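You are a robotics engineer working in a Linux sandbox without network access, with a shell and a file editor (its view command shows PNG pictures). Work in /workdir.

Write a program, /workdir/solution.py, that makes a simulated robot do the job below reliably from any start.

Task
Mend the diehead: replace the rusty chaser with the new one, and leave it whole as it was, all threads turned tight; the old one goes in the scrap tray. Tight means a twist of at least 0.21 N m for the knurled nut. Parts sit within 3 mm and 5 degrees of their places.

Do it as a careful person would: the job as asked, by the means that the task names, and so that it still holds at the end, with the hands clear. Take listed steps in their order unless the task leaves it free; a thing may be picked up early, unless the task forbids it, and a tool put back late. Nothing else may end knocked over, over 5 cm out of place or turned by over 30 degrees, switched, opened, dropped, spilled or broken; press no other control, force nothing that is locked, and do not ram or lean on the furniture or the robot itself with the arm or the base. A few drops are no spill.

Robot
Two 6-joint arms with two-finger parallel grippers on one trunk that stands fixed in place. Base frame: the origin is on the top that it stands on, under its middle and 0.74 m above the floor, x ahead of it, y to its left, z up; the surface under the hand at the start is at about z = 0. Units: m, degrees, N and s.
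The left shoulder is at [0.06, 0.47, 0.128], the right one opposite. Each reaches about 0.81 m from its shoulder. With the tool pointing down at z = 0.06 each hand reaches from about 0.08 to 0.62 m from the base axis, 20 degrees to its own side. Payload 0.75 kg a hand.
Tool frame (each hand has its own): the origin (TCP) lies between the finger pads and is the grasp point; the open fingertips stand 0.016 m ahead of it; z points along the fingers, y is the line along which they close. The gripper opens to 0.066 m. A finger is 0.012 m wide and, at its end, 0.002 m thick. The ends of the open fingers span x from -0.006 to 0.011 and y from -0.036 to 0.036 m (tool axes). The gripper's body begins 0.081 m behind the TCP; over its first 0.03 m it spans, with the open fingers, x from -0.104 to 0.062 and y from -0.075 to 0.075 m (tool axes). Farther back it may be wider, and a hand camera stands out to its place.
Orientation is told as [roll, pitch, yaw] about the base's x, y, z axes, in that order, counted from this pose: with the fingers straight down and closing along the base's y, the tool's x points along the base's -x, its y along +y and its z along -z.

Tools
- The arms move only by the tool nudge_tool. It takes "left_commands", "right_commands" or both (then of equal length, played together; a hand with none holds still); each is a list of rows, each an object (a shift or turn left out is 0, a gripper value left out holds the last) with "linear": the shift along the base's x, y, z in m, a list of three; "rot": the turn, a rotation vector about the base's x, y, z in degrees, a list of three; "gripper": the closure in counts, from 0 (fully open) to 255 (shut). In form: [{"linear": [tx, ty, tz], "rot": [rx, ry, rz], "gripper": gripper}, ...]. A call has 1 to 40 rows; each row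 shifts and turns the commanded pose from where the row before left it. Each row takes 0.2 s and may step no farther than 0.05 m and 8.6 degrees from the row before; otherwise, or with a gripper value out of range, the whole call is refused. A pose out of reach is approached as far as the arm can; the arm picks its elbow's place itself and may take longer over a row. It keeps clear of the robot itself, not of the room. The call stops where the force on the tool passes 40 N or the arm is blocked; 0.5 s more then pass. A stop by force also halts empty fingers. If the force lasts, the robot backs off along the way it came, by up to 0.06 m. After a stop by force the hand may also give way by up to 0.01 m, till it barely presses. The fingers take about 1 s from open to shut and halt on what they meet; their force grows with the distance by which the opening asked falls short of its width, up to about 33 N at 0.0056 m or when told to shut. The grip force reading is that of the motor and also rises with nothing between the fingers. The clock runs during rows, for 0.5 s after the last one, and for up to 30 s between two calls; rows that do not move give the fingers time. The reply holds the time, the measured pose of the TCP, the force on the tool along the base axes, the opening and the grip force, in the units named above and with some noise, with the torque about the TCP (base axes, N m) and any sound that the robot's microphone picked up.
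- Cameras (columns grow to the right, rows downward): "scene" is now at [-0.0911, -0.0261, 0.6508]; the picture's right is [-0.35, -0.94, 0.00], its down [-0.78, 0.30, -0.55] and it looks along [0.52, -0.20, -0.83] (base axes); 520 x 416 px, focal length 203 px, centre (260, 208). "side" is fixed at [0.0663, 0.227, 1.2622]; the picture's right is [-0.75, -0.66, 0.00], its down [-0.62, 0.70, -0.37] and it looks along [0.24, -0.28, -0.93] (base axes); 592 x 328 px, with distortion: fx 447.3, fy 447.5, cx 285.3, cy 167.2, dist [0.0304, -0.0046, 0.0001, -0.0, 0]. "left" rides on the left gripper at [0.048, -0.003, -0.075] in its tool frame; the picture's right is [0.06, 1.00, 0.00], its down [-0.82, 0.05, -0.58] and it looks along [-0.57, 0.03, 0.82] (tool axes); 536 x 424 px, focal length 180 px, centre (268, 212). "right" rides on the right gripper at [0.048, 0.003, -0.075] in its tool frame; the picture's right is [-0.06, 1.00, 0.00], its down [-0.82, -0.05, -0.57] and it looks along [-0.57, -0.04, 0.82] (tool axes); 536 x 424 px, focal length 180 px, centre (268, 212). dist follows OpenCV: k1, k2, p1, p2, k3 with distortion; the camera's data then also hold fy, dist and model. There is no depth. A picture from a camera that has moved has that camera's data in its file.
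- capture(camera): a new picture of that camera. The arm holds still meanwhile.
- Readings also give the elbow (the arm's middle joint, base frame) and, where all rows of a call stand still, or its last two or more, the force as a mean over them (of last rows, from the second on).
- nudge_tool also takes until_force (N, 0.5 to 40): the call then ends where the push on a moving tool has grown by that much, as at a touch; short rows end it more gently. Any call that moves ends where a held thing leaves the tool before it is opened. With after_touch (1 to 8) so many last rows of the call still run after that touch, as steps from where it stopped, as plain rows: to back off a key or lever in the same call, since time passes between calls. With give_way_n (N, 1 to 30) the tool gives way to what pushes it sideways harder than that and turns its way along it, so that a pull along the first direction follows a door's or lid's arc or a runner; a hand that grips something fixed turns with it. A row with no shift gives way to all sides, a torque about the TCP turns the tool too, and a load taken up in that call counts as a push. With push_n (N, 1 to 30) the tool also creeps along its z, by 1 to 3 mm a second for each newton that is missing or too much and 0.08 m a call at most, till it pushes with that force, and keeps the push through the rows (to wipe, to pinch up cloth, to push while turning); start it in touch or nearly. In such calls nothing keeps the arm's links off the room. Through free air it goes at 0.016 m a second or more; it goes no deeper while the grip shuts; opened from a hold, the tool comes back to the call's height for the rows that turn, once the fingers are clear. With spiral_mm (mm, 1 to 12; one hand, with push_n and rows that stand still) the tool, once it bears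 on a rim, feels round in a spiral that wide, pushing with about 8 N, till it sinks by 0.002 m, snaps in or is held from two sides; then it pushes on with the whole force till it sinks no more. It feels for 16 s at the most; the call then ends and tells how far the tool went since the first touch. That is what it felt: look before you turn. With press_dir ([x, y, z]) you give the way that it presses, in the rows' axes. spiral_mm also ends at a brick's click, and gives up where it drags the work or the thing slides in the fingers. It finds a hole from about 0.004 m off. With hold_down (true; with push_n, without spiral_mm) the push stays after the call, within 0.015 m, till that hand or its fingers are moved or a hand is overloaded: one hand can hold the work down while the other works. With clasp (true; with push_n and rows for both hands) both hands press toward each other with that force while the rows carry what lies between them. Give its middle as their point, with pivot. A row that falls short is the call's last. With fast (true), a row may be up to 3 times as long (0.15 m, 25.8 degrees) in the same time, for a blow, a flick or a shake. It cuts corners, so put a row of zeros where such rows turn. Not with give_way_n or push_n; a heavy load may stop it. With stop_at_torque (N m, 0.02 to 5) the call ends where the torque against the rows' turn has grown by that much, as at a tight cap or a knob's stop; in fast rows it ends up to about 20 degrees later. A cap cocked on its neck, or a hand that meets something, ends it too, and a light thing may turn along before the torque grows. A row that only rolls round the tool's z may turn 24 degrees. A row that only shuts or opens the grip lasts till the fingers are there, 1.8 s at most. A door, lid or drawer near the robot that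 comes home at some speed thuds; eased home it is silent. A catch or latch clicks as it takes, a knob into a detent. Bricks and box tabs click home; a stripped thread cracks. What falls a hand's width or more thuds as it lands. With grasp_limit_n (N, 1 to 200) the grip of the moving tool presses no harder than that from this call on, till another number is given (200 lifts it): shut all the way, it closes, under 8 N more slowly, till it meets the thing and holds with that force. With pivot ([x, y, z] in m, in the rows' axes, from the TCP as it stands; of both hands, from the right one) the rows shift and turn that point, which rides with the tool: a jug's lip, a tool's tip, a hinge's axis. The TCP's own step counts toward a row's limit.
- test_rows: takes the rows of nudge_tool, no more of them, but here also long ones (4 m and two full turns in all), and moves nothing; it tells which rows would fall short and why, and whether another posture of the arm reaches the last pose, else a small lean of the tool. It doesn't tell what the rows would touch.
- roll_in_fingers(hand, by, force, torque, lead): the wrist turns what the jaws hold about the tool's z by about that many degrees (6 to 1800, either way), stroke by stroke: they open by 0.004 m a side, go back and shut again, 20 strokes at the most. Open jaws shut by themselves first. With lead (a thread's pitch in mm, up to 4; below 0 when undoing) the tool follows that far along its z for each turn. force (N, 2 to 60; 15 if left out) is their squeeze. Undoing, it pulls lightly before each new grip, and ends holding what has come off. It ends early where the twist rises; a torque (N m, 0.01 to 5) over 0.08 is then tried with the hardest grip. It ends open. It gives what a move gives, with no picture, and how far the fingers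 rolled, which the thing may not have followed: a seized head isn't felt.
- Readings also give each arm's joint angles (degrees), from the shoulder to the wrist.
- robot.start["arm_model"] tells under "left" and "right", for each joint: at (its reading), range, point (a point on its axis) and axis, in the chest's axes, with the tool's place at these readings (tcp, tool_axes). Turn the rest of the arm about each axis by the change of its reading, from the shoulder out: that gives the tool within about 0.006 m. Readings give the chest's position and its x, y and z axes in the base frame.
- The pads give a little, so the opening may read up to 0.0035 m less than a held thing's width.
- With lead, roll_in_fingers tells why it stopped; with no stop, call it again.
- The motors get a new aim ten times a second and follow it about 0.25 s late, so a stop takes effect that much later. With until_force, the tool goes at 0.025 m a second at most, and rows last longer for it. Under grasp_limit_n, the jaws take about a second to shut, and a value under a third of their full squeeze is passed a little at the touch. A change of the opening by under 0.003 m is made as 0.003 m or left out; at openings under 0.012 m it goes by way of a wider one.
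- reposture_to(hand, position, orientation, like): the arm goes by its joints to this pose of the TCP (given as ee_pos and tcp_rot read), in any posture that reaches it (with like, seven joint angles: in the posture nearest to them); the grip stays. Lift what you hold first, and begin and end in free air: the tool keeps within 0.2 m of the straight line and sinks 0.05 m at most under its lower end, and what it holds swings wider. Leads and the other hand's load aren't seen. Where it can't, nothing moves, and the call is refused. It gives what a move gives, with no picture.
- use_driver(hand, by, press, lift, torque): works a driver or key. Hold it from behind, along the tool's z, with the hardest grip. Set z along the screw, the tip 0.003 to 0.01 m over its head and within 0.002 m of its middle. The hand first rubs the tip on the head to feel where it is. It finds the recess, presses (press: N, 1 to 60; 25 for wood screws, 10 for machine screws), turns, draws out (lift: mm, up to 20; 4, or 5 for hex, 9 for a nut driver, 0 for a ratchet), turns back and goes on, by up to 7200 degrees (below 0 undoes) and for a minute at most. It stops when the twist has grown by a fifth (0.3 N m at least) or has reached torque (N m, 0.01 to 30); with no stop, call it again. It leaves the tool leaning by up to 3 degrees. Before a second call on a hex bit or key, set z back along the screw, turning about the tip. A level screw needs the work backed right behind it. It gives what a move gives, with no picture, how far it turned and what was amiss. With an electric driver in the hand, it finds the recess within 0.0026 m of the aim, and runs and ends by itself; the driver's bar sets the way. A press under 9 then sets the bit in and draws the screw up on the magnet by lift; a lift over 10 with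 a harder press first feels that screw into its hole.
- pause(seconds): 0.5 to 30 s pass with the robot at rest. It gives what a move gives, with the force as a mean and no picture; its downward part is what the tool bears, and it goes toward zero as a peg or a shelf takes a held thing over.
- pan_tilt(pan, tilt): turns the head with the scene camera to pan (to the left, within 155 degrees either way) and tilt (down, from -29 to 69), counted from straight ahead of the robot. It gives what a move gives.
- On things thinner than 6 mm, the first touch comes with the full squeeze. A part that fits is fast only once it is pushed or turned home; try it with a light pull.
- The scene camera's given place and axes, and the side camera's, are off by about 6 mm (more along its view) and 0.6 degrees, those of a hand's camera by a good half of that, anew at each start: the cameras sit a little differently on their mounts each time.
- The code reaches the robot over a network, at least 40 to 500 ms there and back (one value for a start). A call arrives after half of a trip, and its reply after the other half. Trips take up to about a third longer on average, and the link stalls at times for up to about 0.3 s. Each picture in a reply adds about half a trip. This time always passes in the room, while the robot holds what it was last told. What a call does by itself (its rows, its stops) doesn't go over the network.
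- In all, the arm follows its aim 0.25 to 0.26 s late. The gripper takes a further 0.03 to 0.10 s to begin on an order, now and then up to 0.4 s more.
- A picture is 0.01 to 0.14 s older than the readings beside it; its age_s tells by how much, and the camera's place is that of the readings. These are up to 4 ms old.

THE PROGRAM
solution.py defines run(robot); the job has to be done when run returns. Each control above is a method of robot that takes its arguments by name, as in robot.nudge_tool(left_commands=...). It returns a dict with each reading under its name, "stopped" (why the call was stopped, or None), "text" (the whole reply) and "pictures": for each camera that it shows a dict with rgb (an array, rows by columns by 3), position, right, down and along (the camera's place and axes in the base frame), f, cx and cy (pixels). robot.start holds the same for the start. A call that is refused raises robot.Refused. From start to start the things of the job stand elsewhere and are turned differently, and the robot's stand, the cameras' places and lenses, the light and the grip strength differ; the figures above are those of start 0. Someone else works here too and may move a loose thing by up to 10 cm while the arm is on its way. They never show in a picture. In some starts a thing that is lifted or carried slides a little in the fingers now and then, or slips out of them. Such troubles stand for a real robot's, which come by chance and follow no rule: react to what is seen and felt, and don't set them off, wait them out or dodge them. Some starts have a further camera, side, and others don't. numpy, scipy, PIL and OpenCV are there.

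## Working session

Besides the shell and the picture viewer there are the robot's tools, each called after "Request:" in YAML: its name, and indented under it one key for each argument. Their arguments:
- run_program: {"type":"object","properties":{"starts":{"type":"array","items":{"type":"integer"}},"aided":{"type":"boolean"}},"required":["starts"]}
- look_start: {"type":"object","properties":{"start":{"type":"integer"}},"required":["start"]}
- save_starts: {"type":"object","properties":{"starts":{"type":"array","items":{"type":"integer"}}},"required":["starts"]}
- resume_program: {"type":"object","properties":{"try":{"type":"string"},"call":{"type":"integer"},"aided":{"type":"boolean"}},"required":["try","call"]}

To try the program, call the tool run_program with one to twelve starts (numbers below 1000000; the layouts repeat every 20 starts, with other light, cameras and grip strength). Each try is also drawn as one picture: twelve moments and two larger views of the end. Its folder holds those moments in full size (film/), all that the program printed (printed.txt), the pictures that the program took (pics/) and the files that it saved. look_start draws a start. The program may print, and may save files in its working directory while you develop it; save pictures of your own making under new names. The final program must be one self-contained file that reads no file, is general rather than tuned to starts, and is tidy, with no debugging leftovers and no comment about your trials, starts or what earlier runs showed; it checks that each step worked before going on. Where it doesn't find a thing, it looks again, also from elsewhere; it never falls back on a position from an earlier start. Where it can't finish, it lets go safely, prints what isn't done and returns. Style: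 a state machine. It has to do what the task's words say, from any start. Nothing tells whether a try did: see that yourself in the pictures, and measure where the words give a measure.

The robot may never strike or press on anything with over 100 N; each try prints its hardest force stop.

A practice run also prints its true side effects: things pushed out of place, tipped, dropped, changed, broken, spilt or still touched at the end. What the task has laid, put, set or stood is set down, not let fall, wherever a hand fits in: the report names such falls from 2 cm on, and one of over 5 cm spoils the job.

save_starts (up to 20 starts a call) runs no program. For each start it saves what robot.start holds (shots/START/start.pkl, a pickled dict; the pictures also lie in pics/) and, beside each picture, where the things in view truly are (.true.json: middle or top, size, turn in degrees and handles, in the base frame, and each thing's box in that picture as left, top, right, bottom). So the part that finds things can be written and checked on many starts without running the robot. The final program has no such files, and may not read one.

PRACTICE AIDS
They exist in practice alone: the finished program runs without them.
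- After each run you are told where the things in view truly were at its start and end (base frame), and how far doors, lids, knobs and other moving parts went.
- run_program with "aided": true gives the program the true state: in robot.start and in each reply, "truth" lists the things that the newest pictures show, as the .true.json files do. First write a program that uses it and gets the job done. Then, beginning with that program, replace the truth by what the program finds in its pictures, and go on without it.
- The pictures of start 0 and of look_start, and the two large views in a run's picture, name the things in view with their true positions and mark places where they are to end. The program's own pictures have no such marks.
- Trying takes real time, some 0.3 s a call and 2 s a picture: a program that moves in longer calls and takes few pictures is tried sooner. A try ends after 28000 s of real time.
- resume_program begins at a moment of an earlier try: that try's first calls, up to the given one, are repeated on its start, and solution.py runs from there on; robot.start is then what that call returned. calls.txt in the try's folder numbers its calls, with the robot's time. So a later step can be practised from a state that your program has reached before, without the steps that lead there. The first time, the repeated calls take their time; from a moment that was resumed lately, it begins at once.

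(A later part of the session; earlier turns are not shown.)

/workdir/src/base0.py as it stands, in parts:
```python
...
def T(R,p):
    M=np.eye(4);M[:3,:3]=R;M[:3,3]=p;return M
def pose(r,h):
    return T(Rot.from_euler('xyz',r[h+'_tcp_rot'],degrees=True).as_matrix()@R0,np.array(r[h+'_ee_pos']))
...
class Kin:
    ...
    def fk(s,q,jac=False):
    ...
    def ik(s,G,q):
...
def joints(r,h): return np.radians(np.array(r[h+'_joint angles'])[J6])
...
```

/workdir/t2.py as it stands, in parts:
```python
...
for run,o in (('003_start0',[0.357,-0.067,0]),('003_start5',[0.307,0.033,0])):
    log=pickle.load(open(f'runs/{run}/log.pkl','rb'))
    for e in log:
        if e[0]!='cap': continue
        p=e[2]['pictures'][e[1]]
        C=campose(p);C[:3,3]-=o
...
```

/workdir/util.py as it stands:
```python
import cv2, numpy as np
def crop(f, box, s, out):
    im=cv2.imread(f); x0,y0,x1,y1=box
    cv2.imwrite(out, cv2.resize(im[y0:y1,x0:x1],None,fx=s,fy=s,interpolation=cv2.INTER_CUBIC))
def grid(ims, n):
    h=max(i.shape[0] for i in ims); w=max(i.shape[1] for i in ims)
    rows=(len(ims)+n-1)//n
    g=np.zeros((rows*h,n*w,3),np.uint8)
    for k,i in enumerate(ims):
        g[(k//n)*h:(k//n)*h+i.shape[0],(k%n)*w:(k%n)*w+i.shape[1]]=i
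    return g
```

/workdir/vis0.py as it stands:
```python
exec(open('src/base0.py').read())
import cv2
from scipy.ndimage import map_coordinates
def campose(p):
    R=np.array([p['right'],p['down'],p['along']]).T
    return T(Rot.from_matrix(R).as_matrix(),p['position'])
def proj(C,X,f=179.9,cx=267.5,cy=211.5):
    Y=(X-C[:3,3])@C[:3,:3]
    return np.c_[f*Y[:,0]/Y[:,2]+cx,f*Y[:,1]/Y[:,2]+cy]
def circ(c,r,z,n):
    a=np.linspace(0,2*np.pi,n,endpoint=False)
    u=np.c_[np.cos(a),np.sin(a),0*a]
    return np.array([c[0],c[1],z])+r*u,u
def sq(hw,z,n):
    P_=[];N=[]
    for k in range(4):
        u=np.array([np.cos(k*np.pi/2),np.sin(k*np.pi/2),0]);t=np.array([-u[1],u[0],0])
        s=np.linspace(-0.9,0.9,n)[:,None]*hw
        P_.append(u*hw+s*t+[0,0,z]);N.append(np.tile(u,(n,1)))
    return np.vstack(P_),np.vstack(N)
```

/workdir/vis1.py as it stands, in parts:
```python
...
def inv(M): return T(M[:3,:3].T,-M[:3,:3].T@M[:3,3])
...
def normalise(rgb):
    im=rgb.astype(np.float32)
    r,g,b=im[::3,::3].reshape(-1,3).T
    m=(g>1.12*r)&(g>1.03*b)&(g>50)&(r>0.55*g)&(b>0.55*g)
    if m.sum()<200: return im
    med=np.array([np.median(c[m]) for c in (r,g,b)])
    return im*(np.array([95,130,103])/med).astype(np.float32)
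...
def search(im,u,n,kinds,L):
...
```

View /workdir/v/a.png

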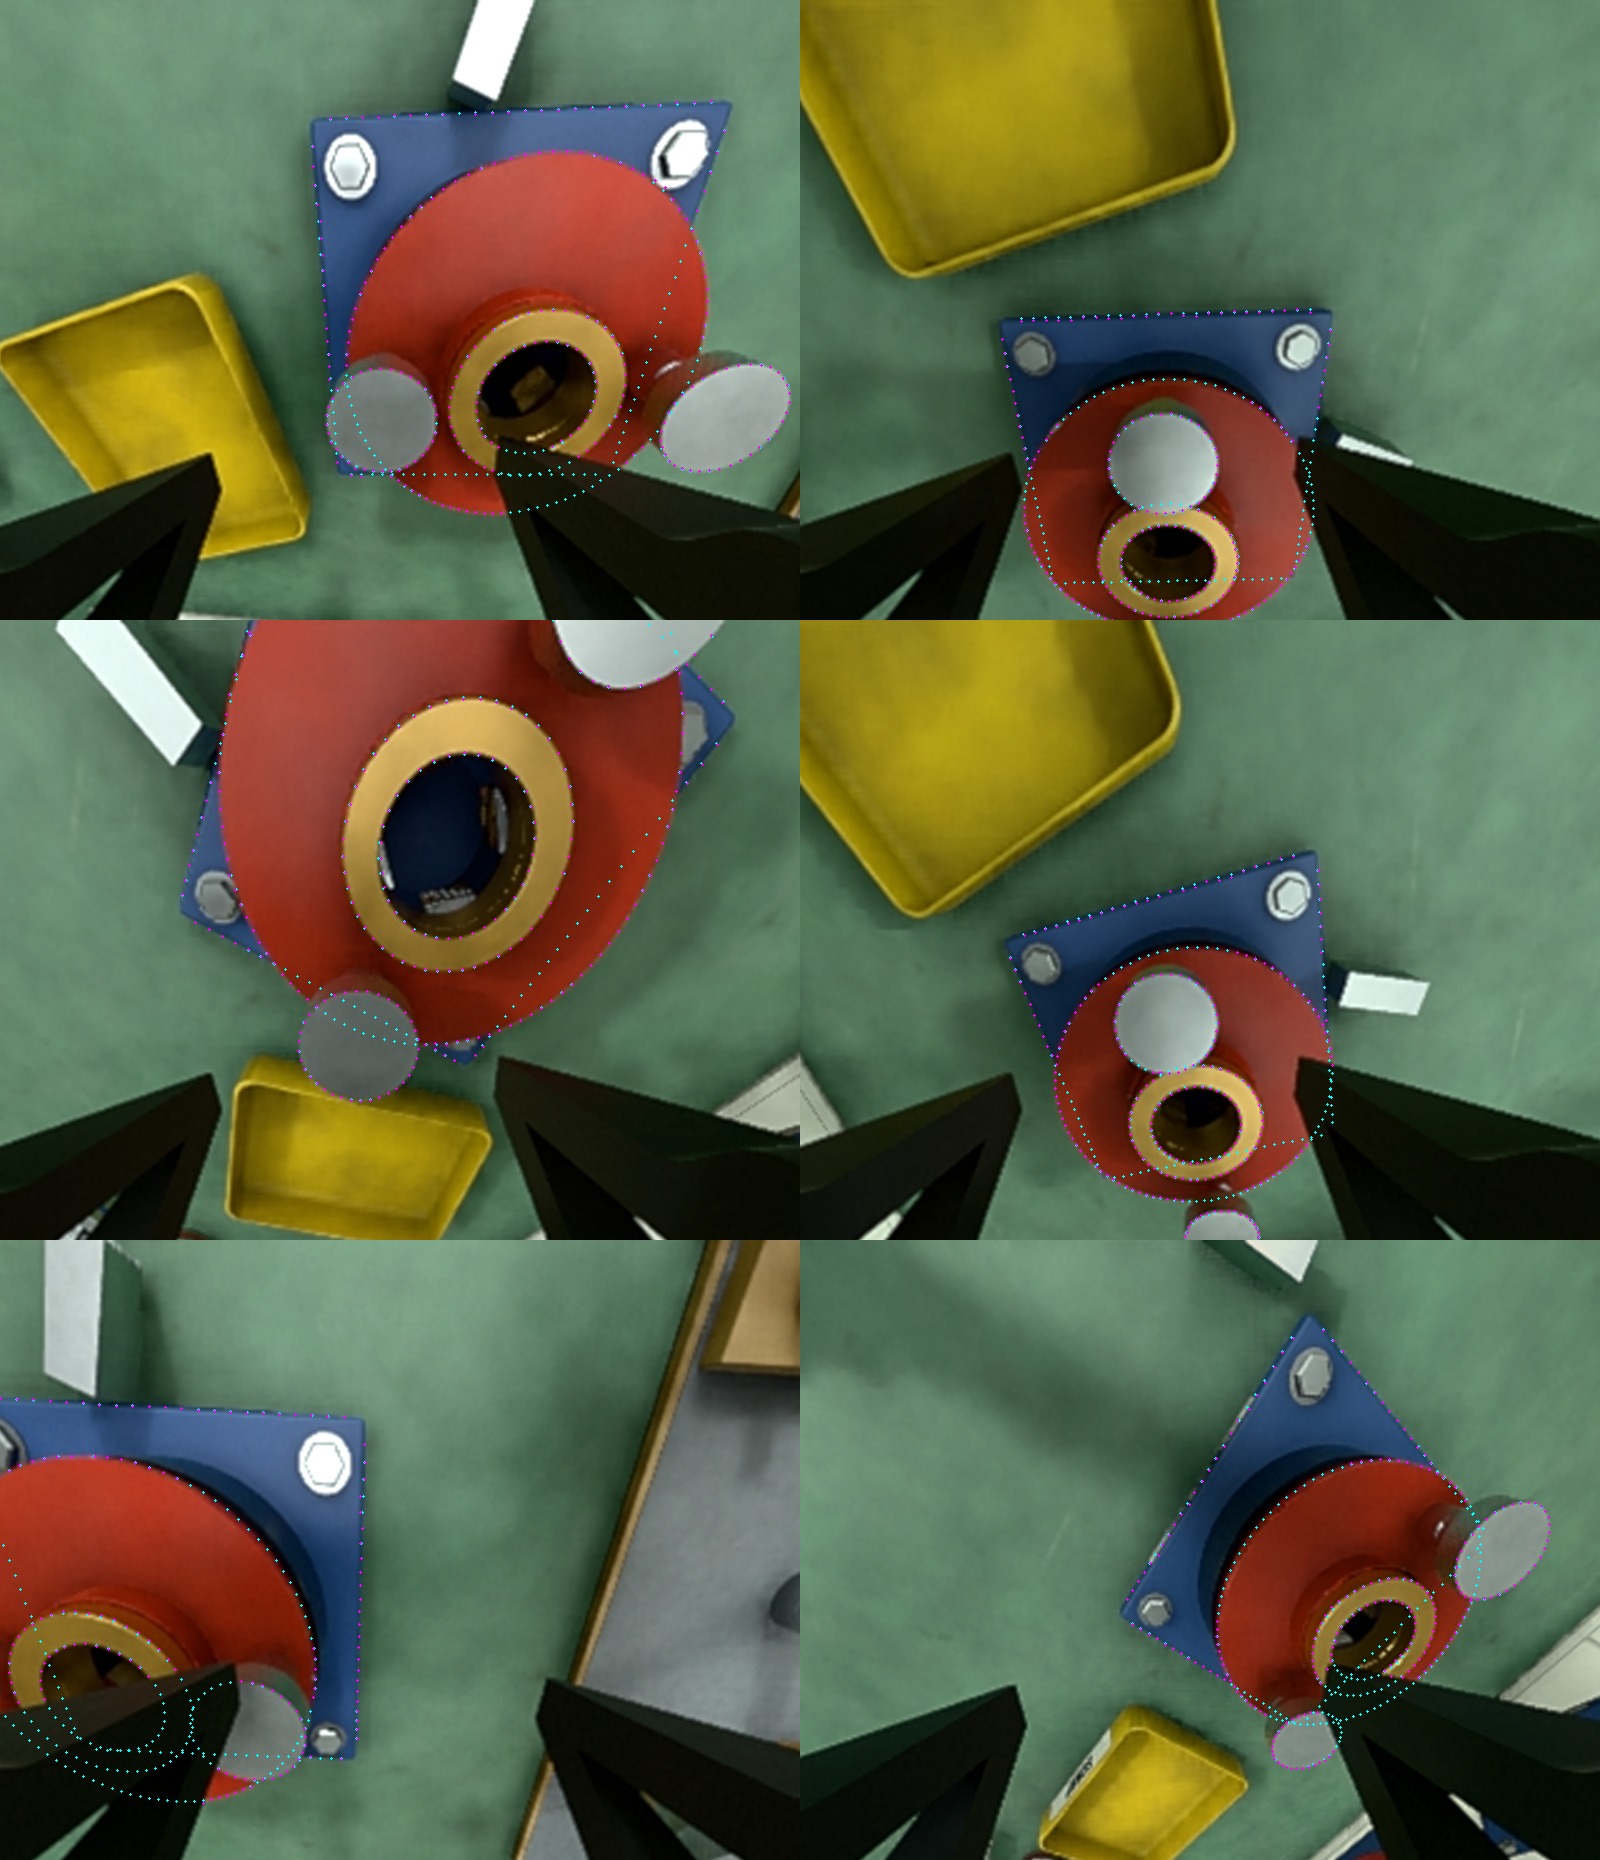

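```bash
cd /workdir; sed -i "s/^G=dict(pw.*/G=dict(pw=0.0718,pz=0.0093,cr=0.0581,cz0=0.0609,cz1=0.0651,gr=0.025,gi=0.017,gz=0.0907,nr=0.015,nz=0.106,ny=0.045,pwx=0.0718)/" vis1.py; cat > t3.py <<'E'
exec(open('vis1.py').read())
from scipy.optimize import least_squares
D=pickle.load(open('D.pkl','rb'))
def lg(A,B): return np.r_[A[:3,3]-B[:3,3],Rot.from_matrix(A[:3,:3]@B[:3,:3].T).as_rotvec()]
def ex(x): return T(Rot.from_rotvec(x[3:]).as_matrix(),x[:3])
for run in ('003_start0','003_start5'):
  st=pickle.load(open(f'shots/{run[9:]}/start.pkl','rb'))
  for h in ('right','left'):
    K=Kin(st,h)
    S=[d for d in D if d['run']==run and d['h']==h and len(d['res'])>120]
    for d in S:
        d['C0'][:3,3]+=d['o'];d['C'][:3,3]+=d['o']
    Xs=np.array([inv(pose(d['r'],h))@d['C0'] for d in S]); Xc=T(Rot.from_matrix(Xs[:,:3,:3]).mean().as_matrix(),Xs[:,:3,3].mean(0))
    print(run,h,Xc[:3,3],Xc[:3,0],Xc[:3,2])
    Q=[K.ik(d['C0']@inv(Xc),joints(d['r'],h)) for d in S]
    def tg(q):
        M,J=K.fk(q,True); 
        c=M[:3,3]-0.1*M[:3,2]
        return (J[:3].T+np.cross(J[3:].T,c-M[:3,3]))@[0,0,-1]
    def res(x,sag):
        o=[]
        for d,q in zip(S,Q):
            qq=q+x[:6]+(x[15:21]*tg(q) if sag else 0)
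            M=K.fk(qq); Ct=d['C'].copy(); Ct[:3,3]+=x[12:15]
            Mt=Ct@inv(ex(x[6:12])@Xc)
            o.append(lg(Mt,M)*[1000,1000,1000,57.3*2,57.3*2,57.3*2])
        return np.array(o)
    for sag in (0,1):
        pr=np.r_[[0.04]*6,[0.003]*3,[0.005]*3,[0.0005]*3,[0.1]*6]
        s=least_squares(lambda x:np.r_[res(x,sag).ravel(),x/pr*0.7],np.zeros(21))
        x=s.x; R=res(x,sag)
        print(' dq',np.degrees(x[:6]).round(2),'cam',(x[6:9]*1000).round(1),np.degrees(x[9:12]).round(2),'o',(x[12:15]*1000).round(1),'sag',np.degrees(x[15:]).round(1))
        print('   rms',(R.std(0)/[1,1,1,2,2,2]).round(2))
    if run=='003_start0' and h=='right':
      for d,q,r in zip(S,Q,R):
        Ct=d['C'].copy(); Ct[:3,3]+=x[12:15]
        qt=K.ik(Ct@inv(ex(x[6:12])@Xc),q)
        print(d['r']['t'],np.degrees(q).round(1),np.degrees(qt-q).round(2),(r/[1,1,1,2,2,2]).round(2))
E
python3 t3.py
```

```text
003_start0 right [ 0.0475  0.0034 -0.0749] [-0.0598  0.9982 -0.0003] [-0.5733 -0.0341  0.8186]
 dq [ 0.89  0.75 -0.92 -3.15  1.35 -0.76] cam [ 4.   3.2 -5.3] [ 0.03 -0.03 -0.01] o [-0.7 -0.8 -0.1] sag [0. 0. 0. 0. 0. 0.]
   rms [0.32 0.29 0.32 0.09 0.1  0.1 ]
 dq [ 0.89  1.19 -1.41 -3.15  1.37 -0.76] cam [ 4.   3.2 -5.5] [ 0.02 -0.03 -0.01] o [-0.5 -0.6 -0.2] sag [-0.  -0.8  1.4 -3.   1.7 -0. ]
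   rms [0.31 0.28 0.29 0.09 0.1  0.1 ]
4.1 [50.1 21.1 66.5 -0.  92.7 50.3] [ 0.84  0.82 -0.96 -3.11  1.27 -0.93] [ 0.41  0.03 -0.2   0.08 -0.    0.12]
5.6 [50.1 21.3 76.6 -0.  81.8 50.2] [ 0.88  0.81 -0.98 -3.14  1.33 -0.82] [ 0.09  0.07 -0.01  0.03 -0.01  0.06]
7.0 [50.1 21.5 76.6  0.1 81.8 50.2] [ 0.9   0.75 -0.86 -3.15  1.25 -0.79] [-0.12 -0.03 -0.09  0.06 -0.03  0.04]
8.3 [50.1 21.5 76.8  0.1 81.3 50.2] [ 0.88  0.73 -0.87 -3.16  1.27 -0.79] [-0.02 -0.14  0.08  0.05 -0.05  0.03]
9.7 [50.1 21.5 76.8  0.1 81.4 50.2] [ 0.89  0.74 -0.89 -3.17  1.26 -0.82] [ 0.05 -0.09  0.08  0.05 -0.06  0.07]
11.0 [50.2 21.5 76.8 -0.  81.4 50.3] [ 0.9   0.75 -0.9  -3.19  1.29 -0.79] [-0.   -0.13  0.11  0.02 -0.06  0.05]
12.4 [50.2 21.5 76.8  0.  81.6 50.3] [ 0.87  0.77 -0.88 -3.13  1.25 -0.81] [ 0.04 -0.06 -0.17  0.06 -0.02  0.03]
14.4 [50.2 21.5 76.9  0.2 81.5 50.4] [ 0.89  0.79 -0.98 -3.2   1.33 -0.79] [ 0.18 -0.01  0.17  0.01 -0.07  0.04]
16.1 [50.1 21.7 76.8  0.6 81.6 19.8] [ 0.84  0.83 -0.97 -3.09  1.31 -0.9 ] [ 0.27 -0.03 -0.24  0.06  0.03  0.07]
17.9 [50.  21.9 76.7  0.9 81.7 -9.8] [ 0.9   0.85 -1.08 -3.16  1.44 -0.66] [ 0.08  0.11  0.21 -0.02 -0.01 -0.1 ]
19.6 [ 49.9  22.5  75.9   1.   82.7 -40.1] [ 0.84  0.84 -1.09 -3.1   1.52 -0.75] [ 0.12 -0.18  0.33 -0.02  0.08 -0.07]
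21.8 [50.  22.4 76.   0.9 82.2  4.5] [ 0.88  0.79 -0.97 -3.16  1.33 -0.76] [ 0.12 -0.03  0.07  0.02 -0.04 -0.01]
24.0 [50.2 22.4 77.   0.1 81.1 50.1] [ 0.89  0.84 -1.01 -3.15  1.34 -0.83] [ 0.13  0.18 -0.11  0.03 -0.01  0.07]
25.8 [50.4 22.5 76.8 -0.4 81.5 80.4] [ 0.93  0.81 -0.99 -3.18  1.38 -0.74] [-0.21  0.11  0.02 -0.03 -0.02  0.02]
27.5 [ 50.5  22.5  76.8  -0.7  81.8 110.4] [ 0.92  0.88 -1.06 -3.17  1.44 -0.7 ] [-0.11  0.15 -0.22 -0.07  0.03 -0.04]
29.3 [ 50.5  22.5  76.1  -0.7  82.7 140.4] [ 0.92  0.99 -1.32 -3.16  1.65 -0.74] [ 0.1   0.53  0.28 -0.1   0.07 -0.01]
31.4 [50.6 22.5 76.2 -0.7 81.9 96.2] [ 0.93  0.88 -1.08 -3.16  1.46 -0.72] [-0.17  0.27 -0.08 -0.05  0.03 -0.01]
33.6 [50.3 22.4 76.8  0.2 81.2 50.6] [ 0.91  0.8  -0.97 -3.19  1.32 -0.79] [ 0.03  0.15  0.04  0.02 -0.06  0.05]
35.6 [50.1 22.5 76.8  0.1 81.2 50.3] [ 0.91  0.77 -0.9  -3.17  1.28 -0.77] [-0.1   0.   -0.06  0.03 -0.04  0.03]
36.8 [50.1 22.5 76.7  0.1 81.2 50.3] [ 0.91  0.77 -0.91 -3.19  1.29 -0.77] [-0.06 -0.05 -0.04  0.01 -0.05  0.03]
37.9 [49.9 22.5 76.3  0.1 81.3 50.1] [ 0.93  0.78 -0.96 -3.2   1.36 -0.72] [-0.17  0.05  0.13 -0.02 -0.05  0.01]
45.2 [50.4 22.5 77.6  0.2 80.9 50.6] [ 0.92  0.83 -0.98 -3.18  1.35 -0.76] [-0.09  0.1  -0.2  -0.03 -0.01  0.04]
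47.2 [50.7 22.3 77.9  0.1 80.8 50.8] [ 0.88  0.77 -0.86 -3.14  1.27 -0.8 ] [-0.12 -0.17 -0.28  0.02 -0.    0.04]
49.3 [50.7 22.3 77.9  0.1 80.8 50.8] [ 0.89  0.79 -0.91 -3.16  1.31 -0.78] [-0.11 -0.12 -0.21 -0.   -0.01  0.02]
52.2 [50.5 22.3 77.2  0.1 80.8 50.7] [ 0.89  0.76 -0.89 -3.16  1.28 -0.79] [-0.07 -0.08 -0.05  0.03 -0.03  0.04]
54.2 [50.5 22.3 76.3  0.2 81.3 50.7] [ 0.92  0.82 -0.99 -3.19  1.35 -0.8 ] [-0.01  0.15 -0.06 -0.01 -0.03  0.07]
55.3 [50.7 22.5 75.9  0.1 81.5 50.8] [ 0.88  0.81 -0.96 -3.12  1.33 -0.87] [ 0.02  0.07 -0.1   0.04  0.01  0.1 ]
65.3 [49.9 22.  78.1  0.1 80.8 50.1] [ 0.94  0.81 -0.93 -3.17  1.27 -0.72] [-0.22  0.29 -0.25  0.02 -0.04  0.02]
77.9 [50.2 22.1 76.8  0.2 81.1 50.4] [ 0.89  0.78 -0.93 -3.17  1.32 -0.79] [ 0.03 -0.05  0.    0.02 -0.04  0.03]
79.9 [50.3 22.1 77.3  0.2 80.5 50.4] [ 0.86  0.77 -0.84 -3.14  1.19 -0.87] [ 0.13 -0.1  -0.36  0.08 -0.04  0.08]
82.8 [50.2 22.1 77.5  0.1 80.4 50.4] [ 0.9   0.77 -0.85 -3.16  1.19 -0.81] [ 0.02  0.04 -0.35  0.07 -0.06  0.07]
84.9 [50.2 22.1 77.5  0.2 80.8 50.4] [ 0.92  0.78 -0.92 -3.19  1.28 -0.74] [-0.1   0.08 -0.07  0.02 -0.06  0.02]
91.7 [ 48.2   1.9 103.5   0.8  70.6  17.1] [ 0.83  0.81 -0.97 -3.06  1.54 -0.65] [-0.39 -0.55  0.44 -0.    0.12 -0.2 ]
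94.0 [ 62.4  15.2  82.8  -7.3  83.2 -13.8] [ 0.65  0.75 -0.86 -2.93  1.24 -1.06] [ 0.68 -0.7  -0.17  0.15  0.23  0.04]
95.4 [ 56.6  19.7  74.1  -1.9  88.3 -32.4] [ 0.84  1.02 -1.29 -3.11  1.6  -0.69] [ 0.41  0.29  0.02 -0.07  0.11 -0.15]
97.3 [44.  19.5 73.8  0.7 89.2 -7.7] [ 1.09  1.1  -1.6  -3.32  2.05 -0.13] [-0.57  0.77  1.11 -0.38  0.08 -0.45]
99.0 [50.5  8.4 89.9  8.  74.   6.9] [ 1.06  0.8  -0.9  -3.37  1.32 -0.36] [-0.4   0.16 -0.06 -0.11 -0.18 -0.2 ]
101.3 [ 48.8  38.3  50.1   1.9 104.5 -32.3] [ 0.87  1.32 -2.03 -3.14  2.05 -0.86] [ 0.73  0.63  0.42 -0.17  0.18  0.06]
105.6 [ 61.6  11.3  83.4  -3.3  80.6 110.1] [ 0.6   1.07 -1.35 -2.81  1.76 -1.2 ] [ 1.02 -0.2   0.14 -0.08  0.42  0.07]
109.8 [ 49.8  23.1  71.4   2.5  85.6 -27.9] [ 0.91  0.97 -1.28 -3.18  1.63 -0.61] [ 0.18  0.26  0.24 -0.12  0.04 -0.13]
114.9 [ 55.   10.8  87.3   9.3  86.1 140.6] [ 0.78  0.91 -1.03 -3.03  1.47 -0.93] [ 0.34 -0.41 -0.09 -0.03  0.13  0.06]
116.7 [ 42.7  16.9  74.    9.5  93.7 120.6] [ 0.92  0.82 -0.87 -3.08  1.3  -0.66] [-0.38  0.05 -0.52 -0.03  0.05 -0.08]
118.8 [ 54.8   6.8  88.1  -5.4  86.1 101.6] [ 0.71  0.8  -0.8  -3.03  1.23 -1.02] [ 0.31 -0.72 -0.54  0.08  0.15  0.08]
121.4 [43.5 15.1 85.4 -2.4 83.6 33.8] [ 1.    0.75 -0.93 -3.27  1.4  -0.64] [-0.61 -0.01  0.39 -0.09 -0.07  0.  ]
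122.7 [46.2 21.  75.1  1.2 90.5 23.3] [ 1.04  0.92 -1.23 -3.3   1.64 -0.51] [-0.46  0.43  0.56 -0.23 -0.04 -0.09]
003_start0 left [ 0.0476 -0.0038 -0.0754] [0.0592 0.9982 0.0001] [-0.5733  0.0339  0.8187]
 dq [ 0.51 -0.25  0.25 -0.02 -1.3  -0.33] cam [-2.6 -3.   2.3] [0.11 0.02 0.01] o [ 1.2 -1.3  0. ] sag [0. 0. 0. 0. 0. 0.]
   rms [0.45 0.55 0.59 0.14 0.18 0.08]
 dq [ 0.52 -1.3  -0.53 -0.03 -1.27 -0.33] cam [-2.6 -2.9  3. ] [0.1  0.04 0.  ] o [ 1.  -1.1  0.1] sag [-0.   1.8  2.8  1.9 -2.3 -0. ]
   rms [0.47 0.6  0.4  0.15 0.19 0.08]
003_start5 right [ 0.0475  0.0034 -0.075 ] [-0.059   0.9983 -0.0003] [-0.5755 -0.0338  0.8171]
 dq [ 0.6   0.22  0.39 -1.3  -0.86 -0.76] cam [-0.8 -1.2  1.1] [-0.27 -0.19 -0.01] o [ 0.3 -0.1 -0. ] sag [0. 0. 0. 0. 0. 0.]
   rms [0.32 0.2  0.28 0.07 0.09 0.08]
 dq [ 0.6   0.11  0.32 -1.3  -0.86 -0.76] cam [-0.8 -1.2  1.2] [-0.27 -0.19 -0.01] o [ 0.3 -0.1 -0. ] sag [-0.   0.2  0.3  0.4 -0.2  0. ]
   rms [0.32 0.2  0.28 0.07 0.09 0.08]
003_start5 left [ 0.0476 -0.0039 -0.0755] [ 0.0611  0.9981 -0.0002] [-0.5752  0.0354  0.8172]
 dq [-0.   -0.46  0.67  1.64 -1.63 -0.24] cam [0.6 6.  2.2] [-0.05  0.07  0.  ] o [ 0.7 -0.5 -0. ] sag [0. 0. 0. 0. 0. 0.]
   rms [0.26 0.28 0.42 0.06 0.19 0.07]
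 dq [ 0.   -1.39  0.84  1.64 -1.68 -0.24] cam [0.6 6.  2.4] [-0.07  0.09  0.  ] o [ 0.4 -0.2  0. ] sag [ 0.   1.8 -0.1  2.2 -1.9  0. ]
   rms [0.25 0.31 0.28 0.07 0.19 0.07]
```

```bash
cd /workdir; cat > t4.py <<'E'
exec(open('vis1.py').read())
from util import *
log=pickle.load(open('runs/003_start5/log.pkl','rb'))
caps=[e for e in log if e[0]=='cap']
ims=[]
for i in (0,3,5,6):
    e=caps[i];p=e[2]['pictures'][e[1]]; print(e[3][e[1]+'_width'])
    im=(255*(p['rgb'][:,:,::-1]/255.)**0.5).astype(np.uint8)
    im=cv2.resize(im,None,fx=1.5,fy=1.5,interpolation=cv2.INTER_CUBIC)
    ims.append(im)
e=caps[0];p=e[2]['pictures'][e[1]]
im=(255*(p['rgb'][:,:,::-1]/255.)**0.5).astype(np.uint8)
big=cv2.resize(im[140:420,0:536],None,fx=3,fy=3,interpolation=cv2.INTER_CUBIC)
for x in range(0,536,20): cv2.putText(big,str(x),(x*3,12),0,0.35,(0,255,255)); cv2.line(big,(x*3,0),(x*3,840),(0,120,120),1)
for y in range(140,420,20): cv2.putText(big,str(y),(0,(y-140)*3+10),0,0.35,(0,255,255)); cv2.line(big,(0,(y-140)*3),(1608,(y-140)*3),(0,120,120),1)
cv2.imwrite('v/a.png',np.vstack([grid(ims[1:3],2),big]))
print([ (e[3][e[1]+'_width']) for e in caps[:9]])
E
python3 t4.py
```

```text
0.0659
0.0401
0.0141
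0.0
[0.0659, 0.0659, 0.053, 0.0401, 0.027, 0.0141, 0.0, 0.0659, 0.0659]
```

View /workdir/v/a.png

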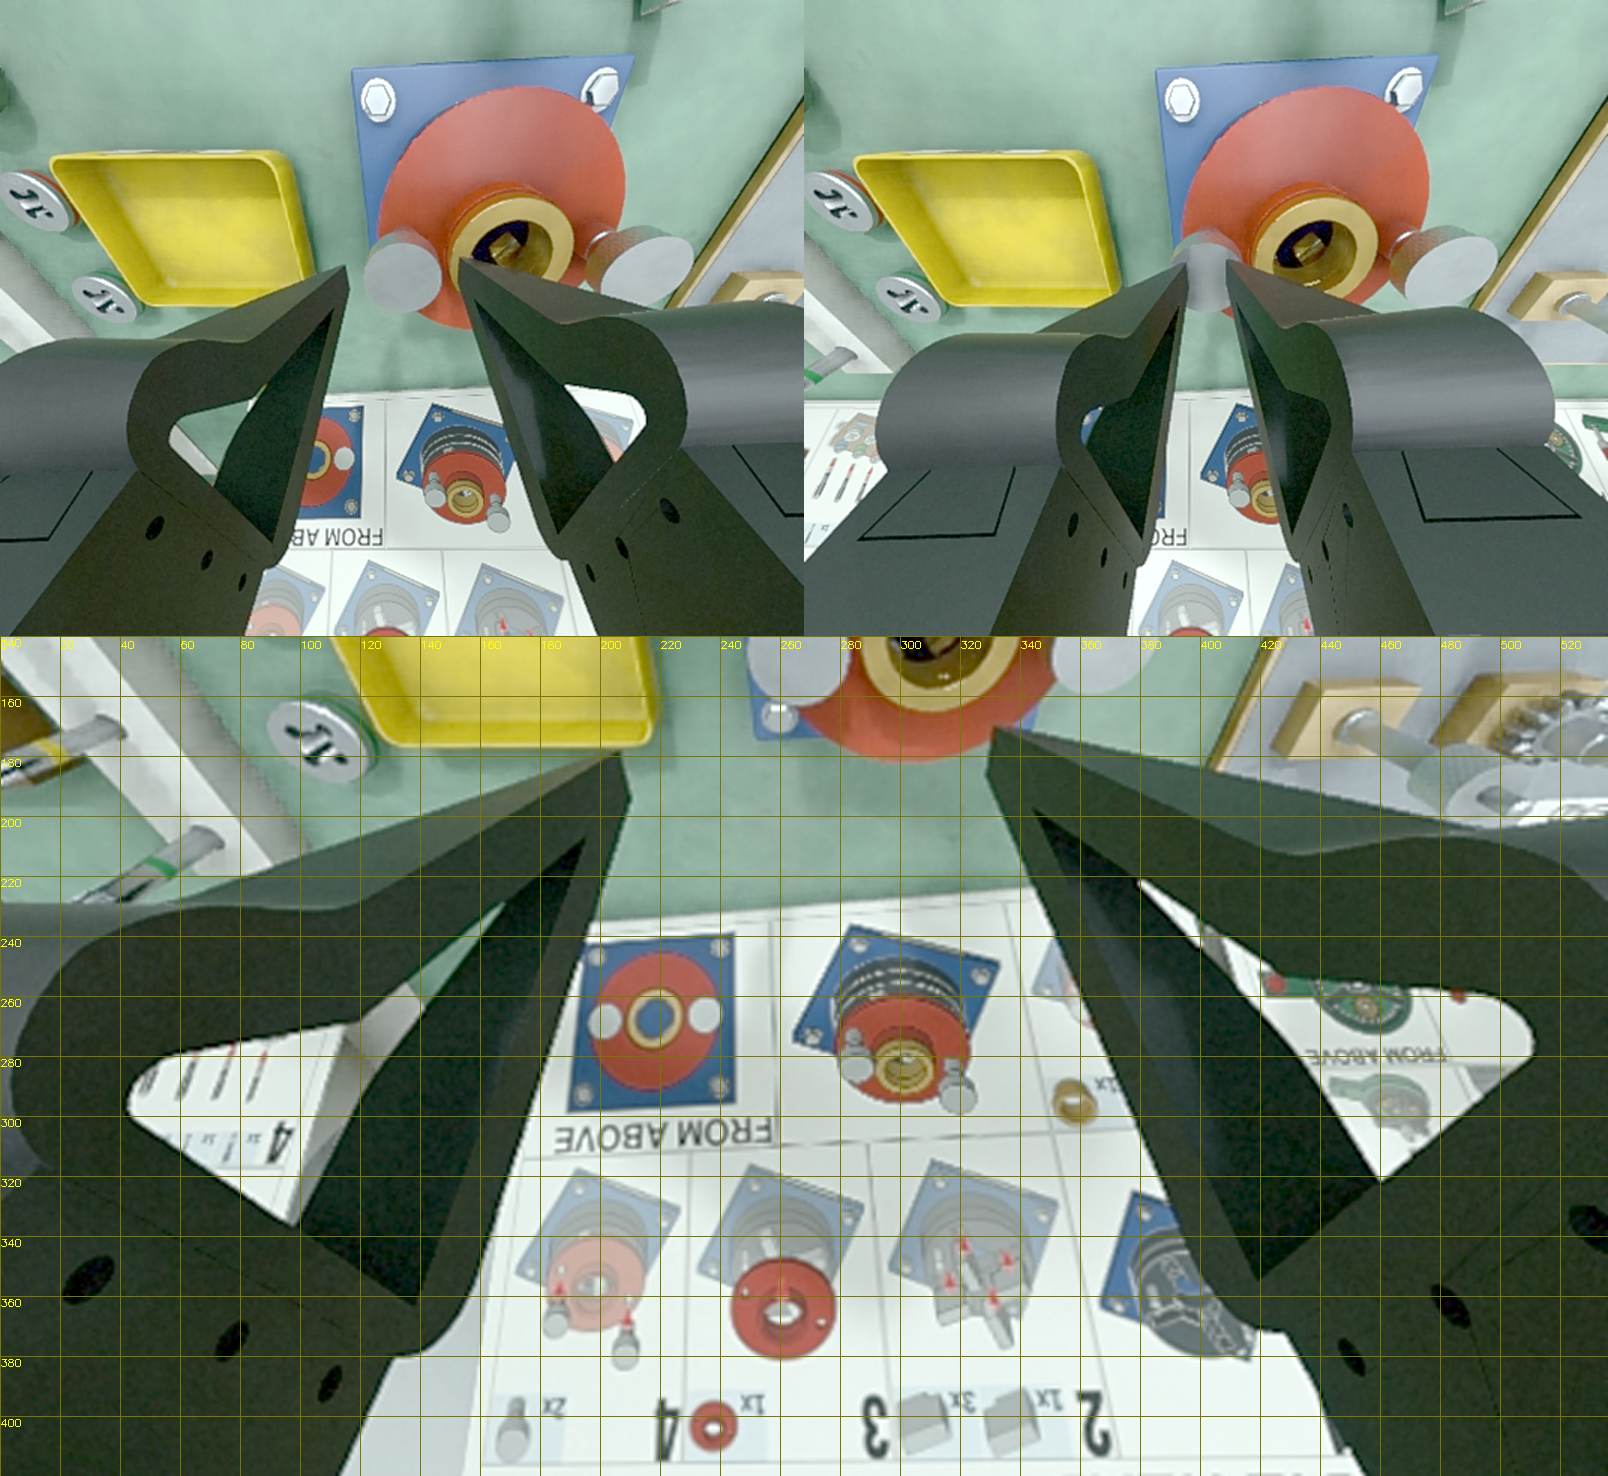

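```bash
cd /workdir; cat > t5.py <<'E'
exec(open('vis1.py').read())
from util import *
from scipy.optimize import least_squares
def ex(x): return T(Rot.from_rotvec(x[3:]).as_matrix(),x[:3])
def Xn(h):
    s=1 if h=='right' else -1
    r=np.array([-s*0.0597,0.9982,0]);a=np.array([-0.574,-s*0.0343,0.8181])
    return T(Rot.from_matrix(np.array([r,np.cross(a,r),a]).T).as_matrix(),[0.0475,0.0034,-0.075] if s>0 else [0.0475,-0.0038,-0.0754])
M0={('003_start0','right'):[4,3.2,-5.4,.03,-.03,0],('003_start0','left'):[-2.6,-3,2.5,.1,.03,0],('003_start5','right'):[-.8,-1.2,1.1,-.27,-.19,0],('003_start5','left'):[.6,6,2.3,-.06,.08,0]}
M0={k:np.r_[np.array(v[:3])/1000,np.radians(v[3:])] for k,v in M0.items()}
D=[]
for run in ('003_start0','003_start5'):
    log=pickle.load(open(f'runs/{run}/log.pkl','rb'))
    for h in('right','left'):
        caps=[e for e in log if e[0]=='cap' and e[1]==h]
        Xs=np.array([inv(pose(e[3],h))@campose(e[2]['pictures'][h]) for e in caps]); Xc=T(Rot.from_matrix(Xs[:,:3,:3]).mean().as_matrix(),Xs[:,:3,3].mean(0))
        for i in (0,2,3,4,5,10,15,-1,-2):
            e=caps[i]; D.append(dict(k=(run,h),im=normalise(e[2]['pictures'][h]['rgb']),w=e[3][h+'_width'],X=Xc))
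keys=list(M0)
C=ex(M0[keys[2]])@D[18]['X']
def back(u,y):
    d=C[:3,:3]@[(u[0]-267.5)/179.9,(u[1]-211.5)/179.9,1]; p=C[:3,3]+d*(y-C[1,3])/d[1]; return p-[0,0.033,0]
P1,P2,P3,P4=back((331,170),.0335),back((329,186),.033),back((408,352),.036),back((480,202),.056)
print(P1,P2,P3,P4)
Ln=np.array([[P4,P1],[P1,P2],[P2,P3]]); L0=Ln.copy()
NS=(24,6,30)
def pts(Ln,w):
    X=[];Tn=[];S=[]
    for s in(1,-1):
        for l,n in zip(Ln,NS):
            t=np.linspace(0.05,0.95,n) if n>6 else np.linspace(.25,.75,n)
            X.append((l[0]+t[:,None]*(l[1]-l[0])+[0,w/2,0])*[1,s,1]);Tn.append(np.tile((l[1]-l[0])*[1,s,1]*s,(n,1)))
    return np.vstack(X),np.vstack(Tn)
M={k:v.copy() for k,v in M0.items()}
for L in (14,10,6,4,2,2,2):
    obs=[]
    for d in D:
        Cc=ex(M[d['k']])@d['X']; X_,Tn=pts(Ln,d['w']); u=proj(Cc,X_); t=proj(Cc,X_+1e-3*Tn)-u
        n=np.c_[-t[:,1],t[:,0]];n/=np.linalg.norm(n,axis=1)[:,None]
        im=d['im']
        off,ok=search(im,u,n,np.array(['dark']*len(u)),L)
        obs.append((ok,(u+off[:,None]*n)[ok],n[ok]))
    def res(x):
        Ln=x[:18].reshape(3,2,3);o=[]
        for d,(ok,q,n) in zip(D,obs):
            i=keys.index(d['k']); Cc=ex(x[18+6*i:24+6*i])@d['X']
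            o.append(((proj(Cc,pts(Ln,d['w'])[0][ok])-q)*n).sum(1))
        return np.concatenate(o)
    x0=np.r_[L0.ravel(),np.concatenate([M0[k] for k in keys])]
    sg=np.r_[[0.01]*18,[0.0002,0.0002,0.001,0.001,0.001,0.005]*4]
    def f(x):
        r=res(x); s=max(.3,L/5); return np.r_[np.sign(r)*np.sqrt(np.log1p((r/s)**2))*.3,(x-x0)/sg]
    x=least_squares(f,np.r_[Ln.ravel(),np.concatenate([M[k] for k in keys])],x_scale=1e-3).x
    Ln=x[:18].reshape(3,2,3); M={k:x[18+6*i:24+6*i] for i,k in enumerate(keys)}
    print(L,len(res(x)),np.median(abs(res(x))))
print(Ln.round(5).tolist())
for k in keys: print(k,(M[k][:3]*1000).round(1),np.degrees(M[k][3:]).round(2))
ims=[]
for i in (0,3,9,20):
    d=D[i];Cc=ex(M[d['k']])@d['X']
    im=cv2.resize((255*(np.clip(d['im'][:,:,::-1],0,255)/255)**.6).astype(np.uint8),None,fx=2,fy=2,interpolation=cv2.INTER_CUBIC)
    for u in proj(Cc,pts(Ln,d['w'])[0]): cv2.circle(im,tuple(np.round((u+.5)*2-.5).astype(int)),1,(255,255,0),-1)
    for u in obs[i][1]: cv2.circle(im,tuple(np.round((u+.5)*2-.5).astype(int)),1,(255,0,255),-1)
    ims.append(im[280:780,140:940])
cv2.imwrite('v/a.png',grid(ims,2))
E
time python3 t5.py
```

```text
[0.008  0.0005 0.0159] [-0.0003  0.      0.0138] [-0.0137  0.003  -0.0565] [ 0.0185  0.023  -0.0343]
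14 4201 0.18940857726274762
10 4186 0.16681707508534116
6 4137 0.14447637039888686
4 4115 0.13476220863789035
2 4071 0.1258205674245545
2 4074 0.12827009432496198
2 4080 0.1255034952465363
[[[0.01829, 0.0236, -0.03429], [0.00797, 0.00197, 0.01614]], [[0.00773, -0.00012, 0.01505], [-0.00038, -4e-05, 0.01544]], [[-0.00195, 0.00014, 0.01442], [-0.02567, 0.00671, -0.05124]]]
('003_start0', 'right') [ 4.   3.1 -5.1] [ 0.05 -0.05 -0.02]
('003_start0', 'left') [-2.6 -3.3  1.9] [0.04 0.02 0.42]
('003_start5', 'right') [-0.9 -1.2  1.3] [-0.27 -0.17  0.45]
('003_start5', 'left') [0.6 6.  2.3] [-0.11  0.09 -0.12]
real	0m12.096s
user	0m16.863s
sys	0m0.262s
```

View /workdir/v/a.png

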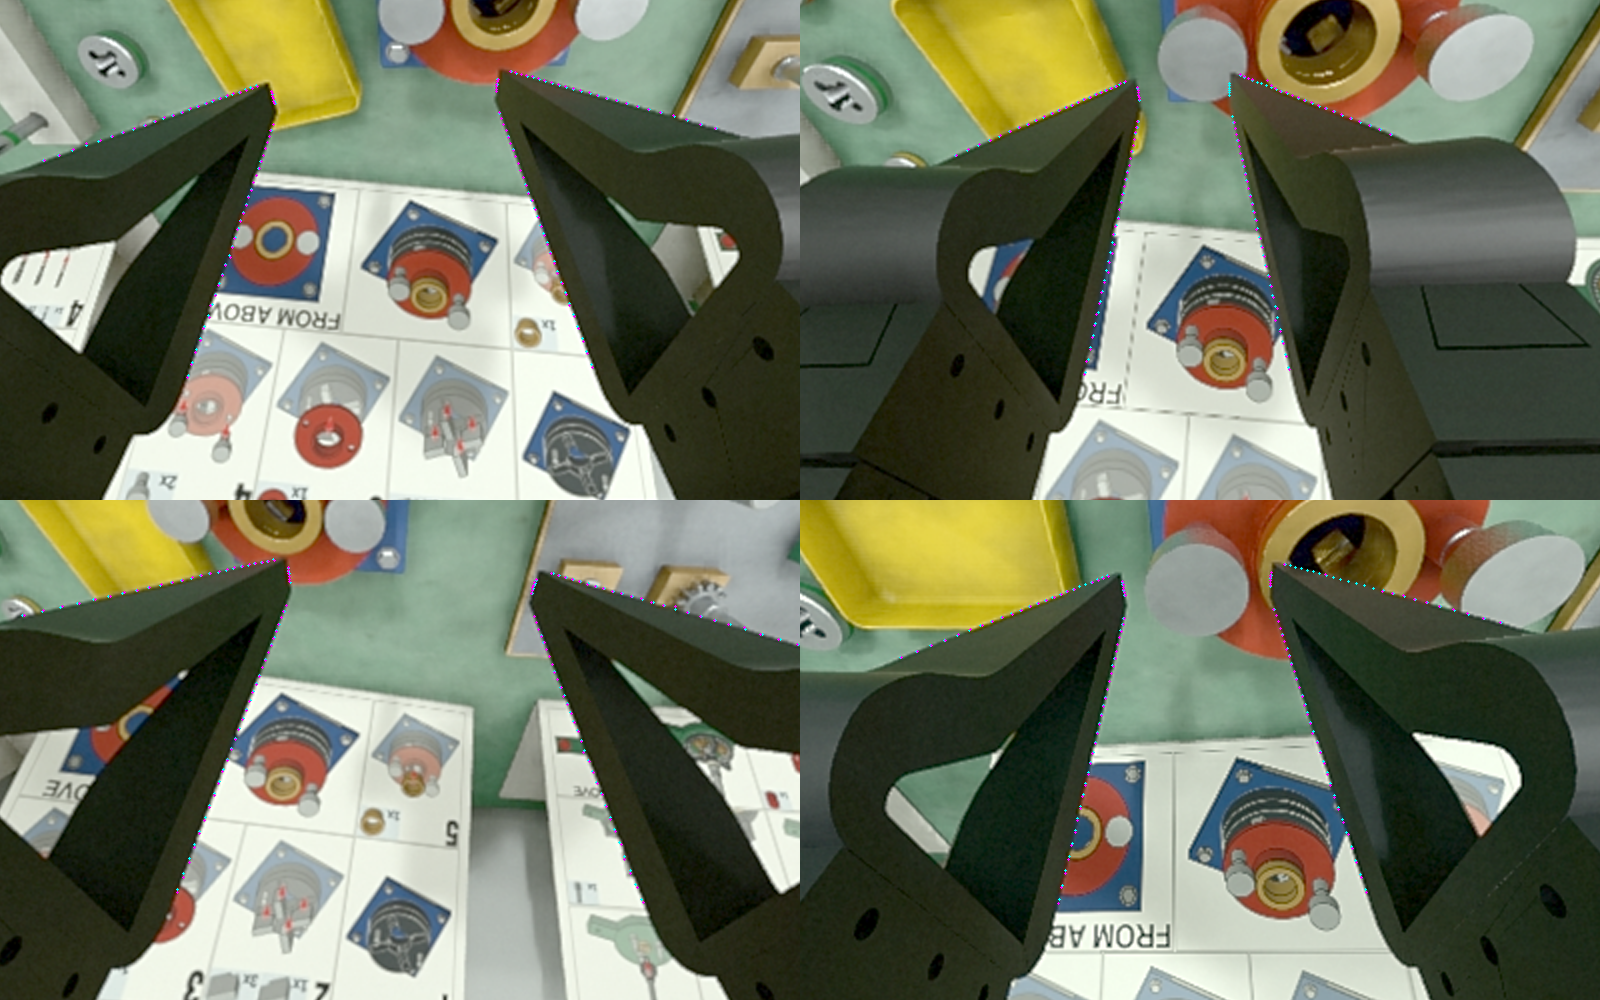

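```bash
cd /workdir; cat > an2.py <<'E'
import sys; exec(open('src/base0.py').read())
for run in ('003_start0','003_start5'):
  log=pickle.load(open(f'runs/{run}/log.pkl','rb'))
  st=log[0][1]
  for h in('right','left'):
    K=Kin(st,h);prev=None;E=[];Dq=[];Tq=[]
    for e in log[1:]:
        if e[0]=='move' and e[1]==h:
            r=e[3];q=K.ik(pose(r,h),joints(r,h));qc=K.ik(e[2],q)
            M,J=K.fk(q,True)
            if prev is not None and np.abs(qc-q).max()<0.06:
                E.append(np.degrees(qc-q));Dq.append(np.degrees(q-prev));Tq.append(J.T@np.r_[r[h+'_contact_force'],r[h+'_moment']])
            prev=q
    E=np.array(E);Dq=np.array(Dq);Tq=np.array(Tq)
    print(run,h)
    for j in range(6):
        up=(Dq[:,j]>0.12)&(Dq[:,j]<1);dn=(Dq[:,j]<-0.12)&(Dq[:,j]>-1)
        A=np.c_[E[:,j],np.ones(len(E))];c=np.linalg.lstsq(A,Tq[:,j],rcond=None)[0]
        print('  ',j,'up %d %.2f+-%.2f  dn %d %.2f+-%.2f'%(up.sum(),np.median(E[up,j]),E[up,j].std(),dn.sum(),np.median(E[dn,j]),E[dn,j].std()),' tau/deg %.3f %.3f rms %.3f'%(*c,(A@c-Tq[:,j]).std()),'tau up %.2f+-%.2f dn %.2f+-%.2f'%(np.median(Tq[up,j]),Tq[up,j].std(),np.median(Tq[dn,j]),Tq[dn,j].std()))
E
python3 an2.py 2>/dev/null
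```

```text
003_start0 right
   0 up 9 0.12+-0.17  dn 9 -0.09+-0.05  tau/deg -0.042 0.001 rms 0.228 tau up -0.02+-0.26 dn -0.04+-0.13
   1 up 8 0.63+-0.34  dn 4 -0.84+-0.02  tau/deg -0.009 0.100 rms 0.402 tau up 0.06+-0.52 dn 0.12+-0.15
   2 up 21 -0.49+-0.19  dn 18 -1.27+-0.54  tau/deg -0.943 -0.645 rms 0.746 tau up -0.88+-0.29 dn 1.02+-0.32
   3 up 7 -0.12+-0.57  dn 6 0.03+-0.50  tau/deg 0.002 0.009 rms 0.100 tau up 0.04+-0.08 dn -0.02+-0.10
   4 up 20 0.77+-0.68  dn 16 0.35+-0.26  tau/deg 0.074 -0.054 rms 0.546 tau up 0.36+-0.38 dn -0.44+-0.31
   5 up 6 -0.04+-0.05  dn 9 -0.31+-0.05  tau/deg 0.012 0.002 rms 0.020 tau up -0.00+-0.01 dn -0.00+-0.01
003_start0 left
   0 up 0 nan+-nan  dn 0 nan+-nan  tau/deg -0.097 -0.106 rms 0.000 tau up nan+-nan dn nan+-nan
   1 up 0 nan+-nan  dn 0 nan+-nan  tau/deg -0.179 -0.078 rms 0.000 tau up nan+-nan dn nan+-nan
   2 up 0 nan+-nan  dn 0 nan+-nan  tau/deg 0.000 -0.049 rms 0.000 tau up nan+-nan dn nan+-nan
   3 up 0 nan+-nan  dn 1 -0.01+-0.00  tau/deg 0.001 -0.049 rms 0.000 tau up nan+-nan dn -0.05+-0.00
   4 up 0 nan+-nan  dn 0 nan+-nan  tau/deg -0.149 0.086 rms 0.000 tau up nan+-nan dn nan+-nan
   5 up 0 nan+-nan  dn 0 nan+-nan  tau/deg -0.020 -0.022 rms 0.000 tau up nan+-nan dn nan+-nan
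003_start5 right
   0 up 6 0.08+-0.16  dn 6 -0.34+-0.21  tau/deg -0.155 0.007 rms 0.266 tau up -0.20+-0.29 dn 0.05+-0.19
   1 up 4 0.19+-0.72  dn 10 -0.70+-0.11  tau/deg 0.163 0.165 rms 0.424 tau up 0.70+-0.18 dn -0.06+-0.29
   2 up 26 -0.91+-0.17  dn 21 -1.45+-0.37  tau/deg -0.690 -0.889 rms 0.959 tau up -1.21+-0.46 dn 0.91+-0.62
   3 up 4 -0.55+-0.59  dn 5 0.35+-0.63  tau/deg 0.009 0.012 rms 0.105 tau up -0.07+-0.13 dn -0.00+-0.14
   4 up 19 0.64+-0.36  dn 23 0.43+-0.11  tau/deg 0.029 -0.267 rms 0.788 tau up 0.54+-0.37 dn -0.86+-0.53
   5 up 6 0.02+-0.11  dn 6 -0.25+-0.03  tau/deg -0.000 -0.003 rms 0.022 tau up 0.01+-0.02 dn 0.00+-0.01
003_start5 left
   0 up 5 0.05+-0.20  dn 7 -0.26+-0.21  tau/deg 0.038 -0.018 rms 0.247 tau up -0.04+-0.24 dn -0.05+-0.11
   1 up 8 0.38+-0.31  dn 2 -0.48+-0.46  tau/deg 0.013 0.024 rms 0.427 tau up 0.45+-0.46 dn 0.01+-0.10
   2 up 18 -0.44+-0.18  dn 12 -1.24+-0.46  tau/deg -1.067 -0.796 rms 0.786 tau up -0.96+-0.64 dn 1.31+-0.52
   3 up 4 0.01+-0.51  dn 6 0.29+-0.49  tau/deg 0.023 -0.003 rms 0.108 tau up -0.05+-0.07 dn 0.06+-0.12
   4 up 16 0.56+-0.55  dn 18 0.24+-0.32  tau/deg 0.057 -0.153 rms 0.580 tau up 0.18+-0.46 dn -0.56+-0.26
   5 up 6 0.19+-0.16  dn 5 -0.07+-0.06  tau/deg -0.018 -0.001 rms 0.020 tau up -0.01+-0.01 dn 0.01+-0.03
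```

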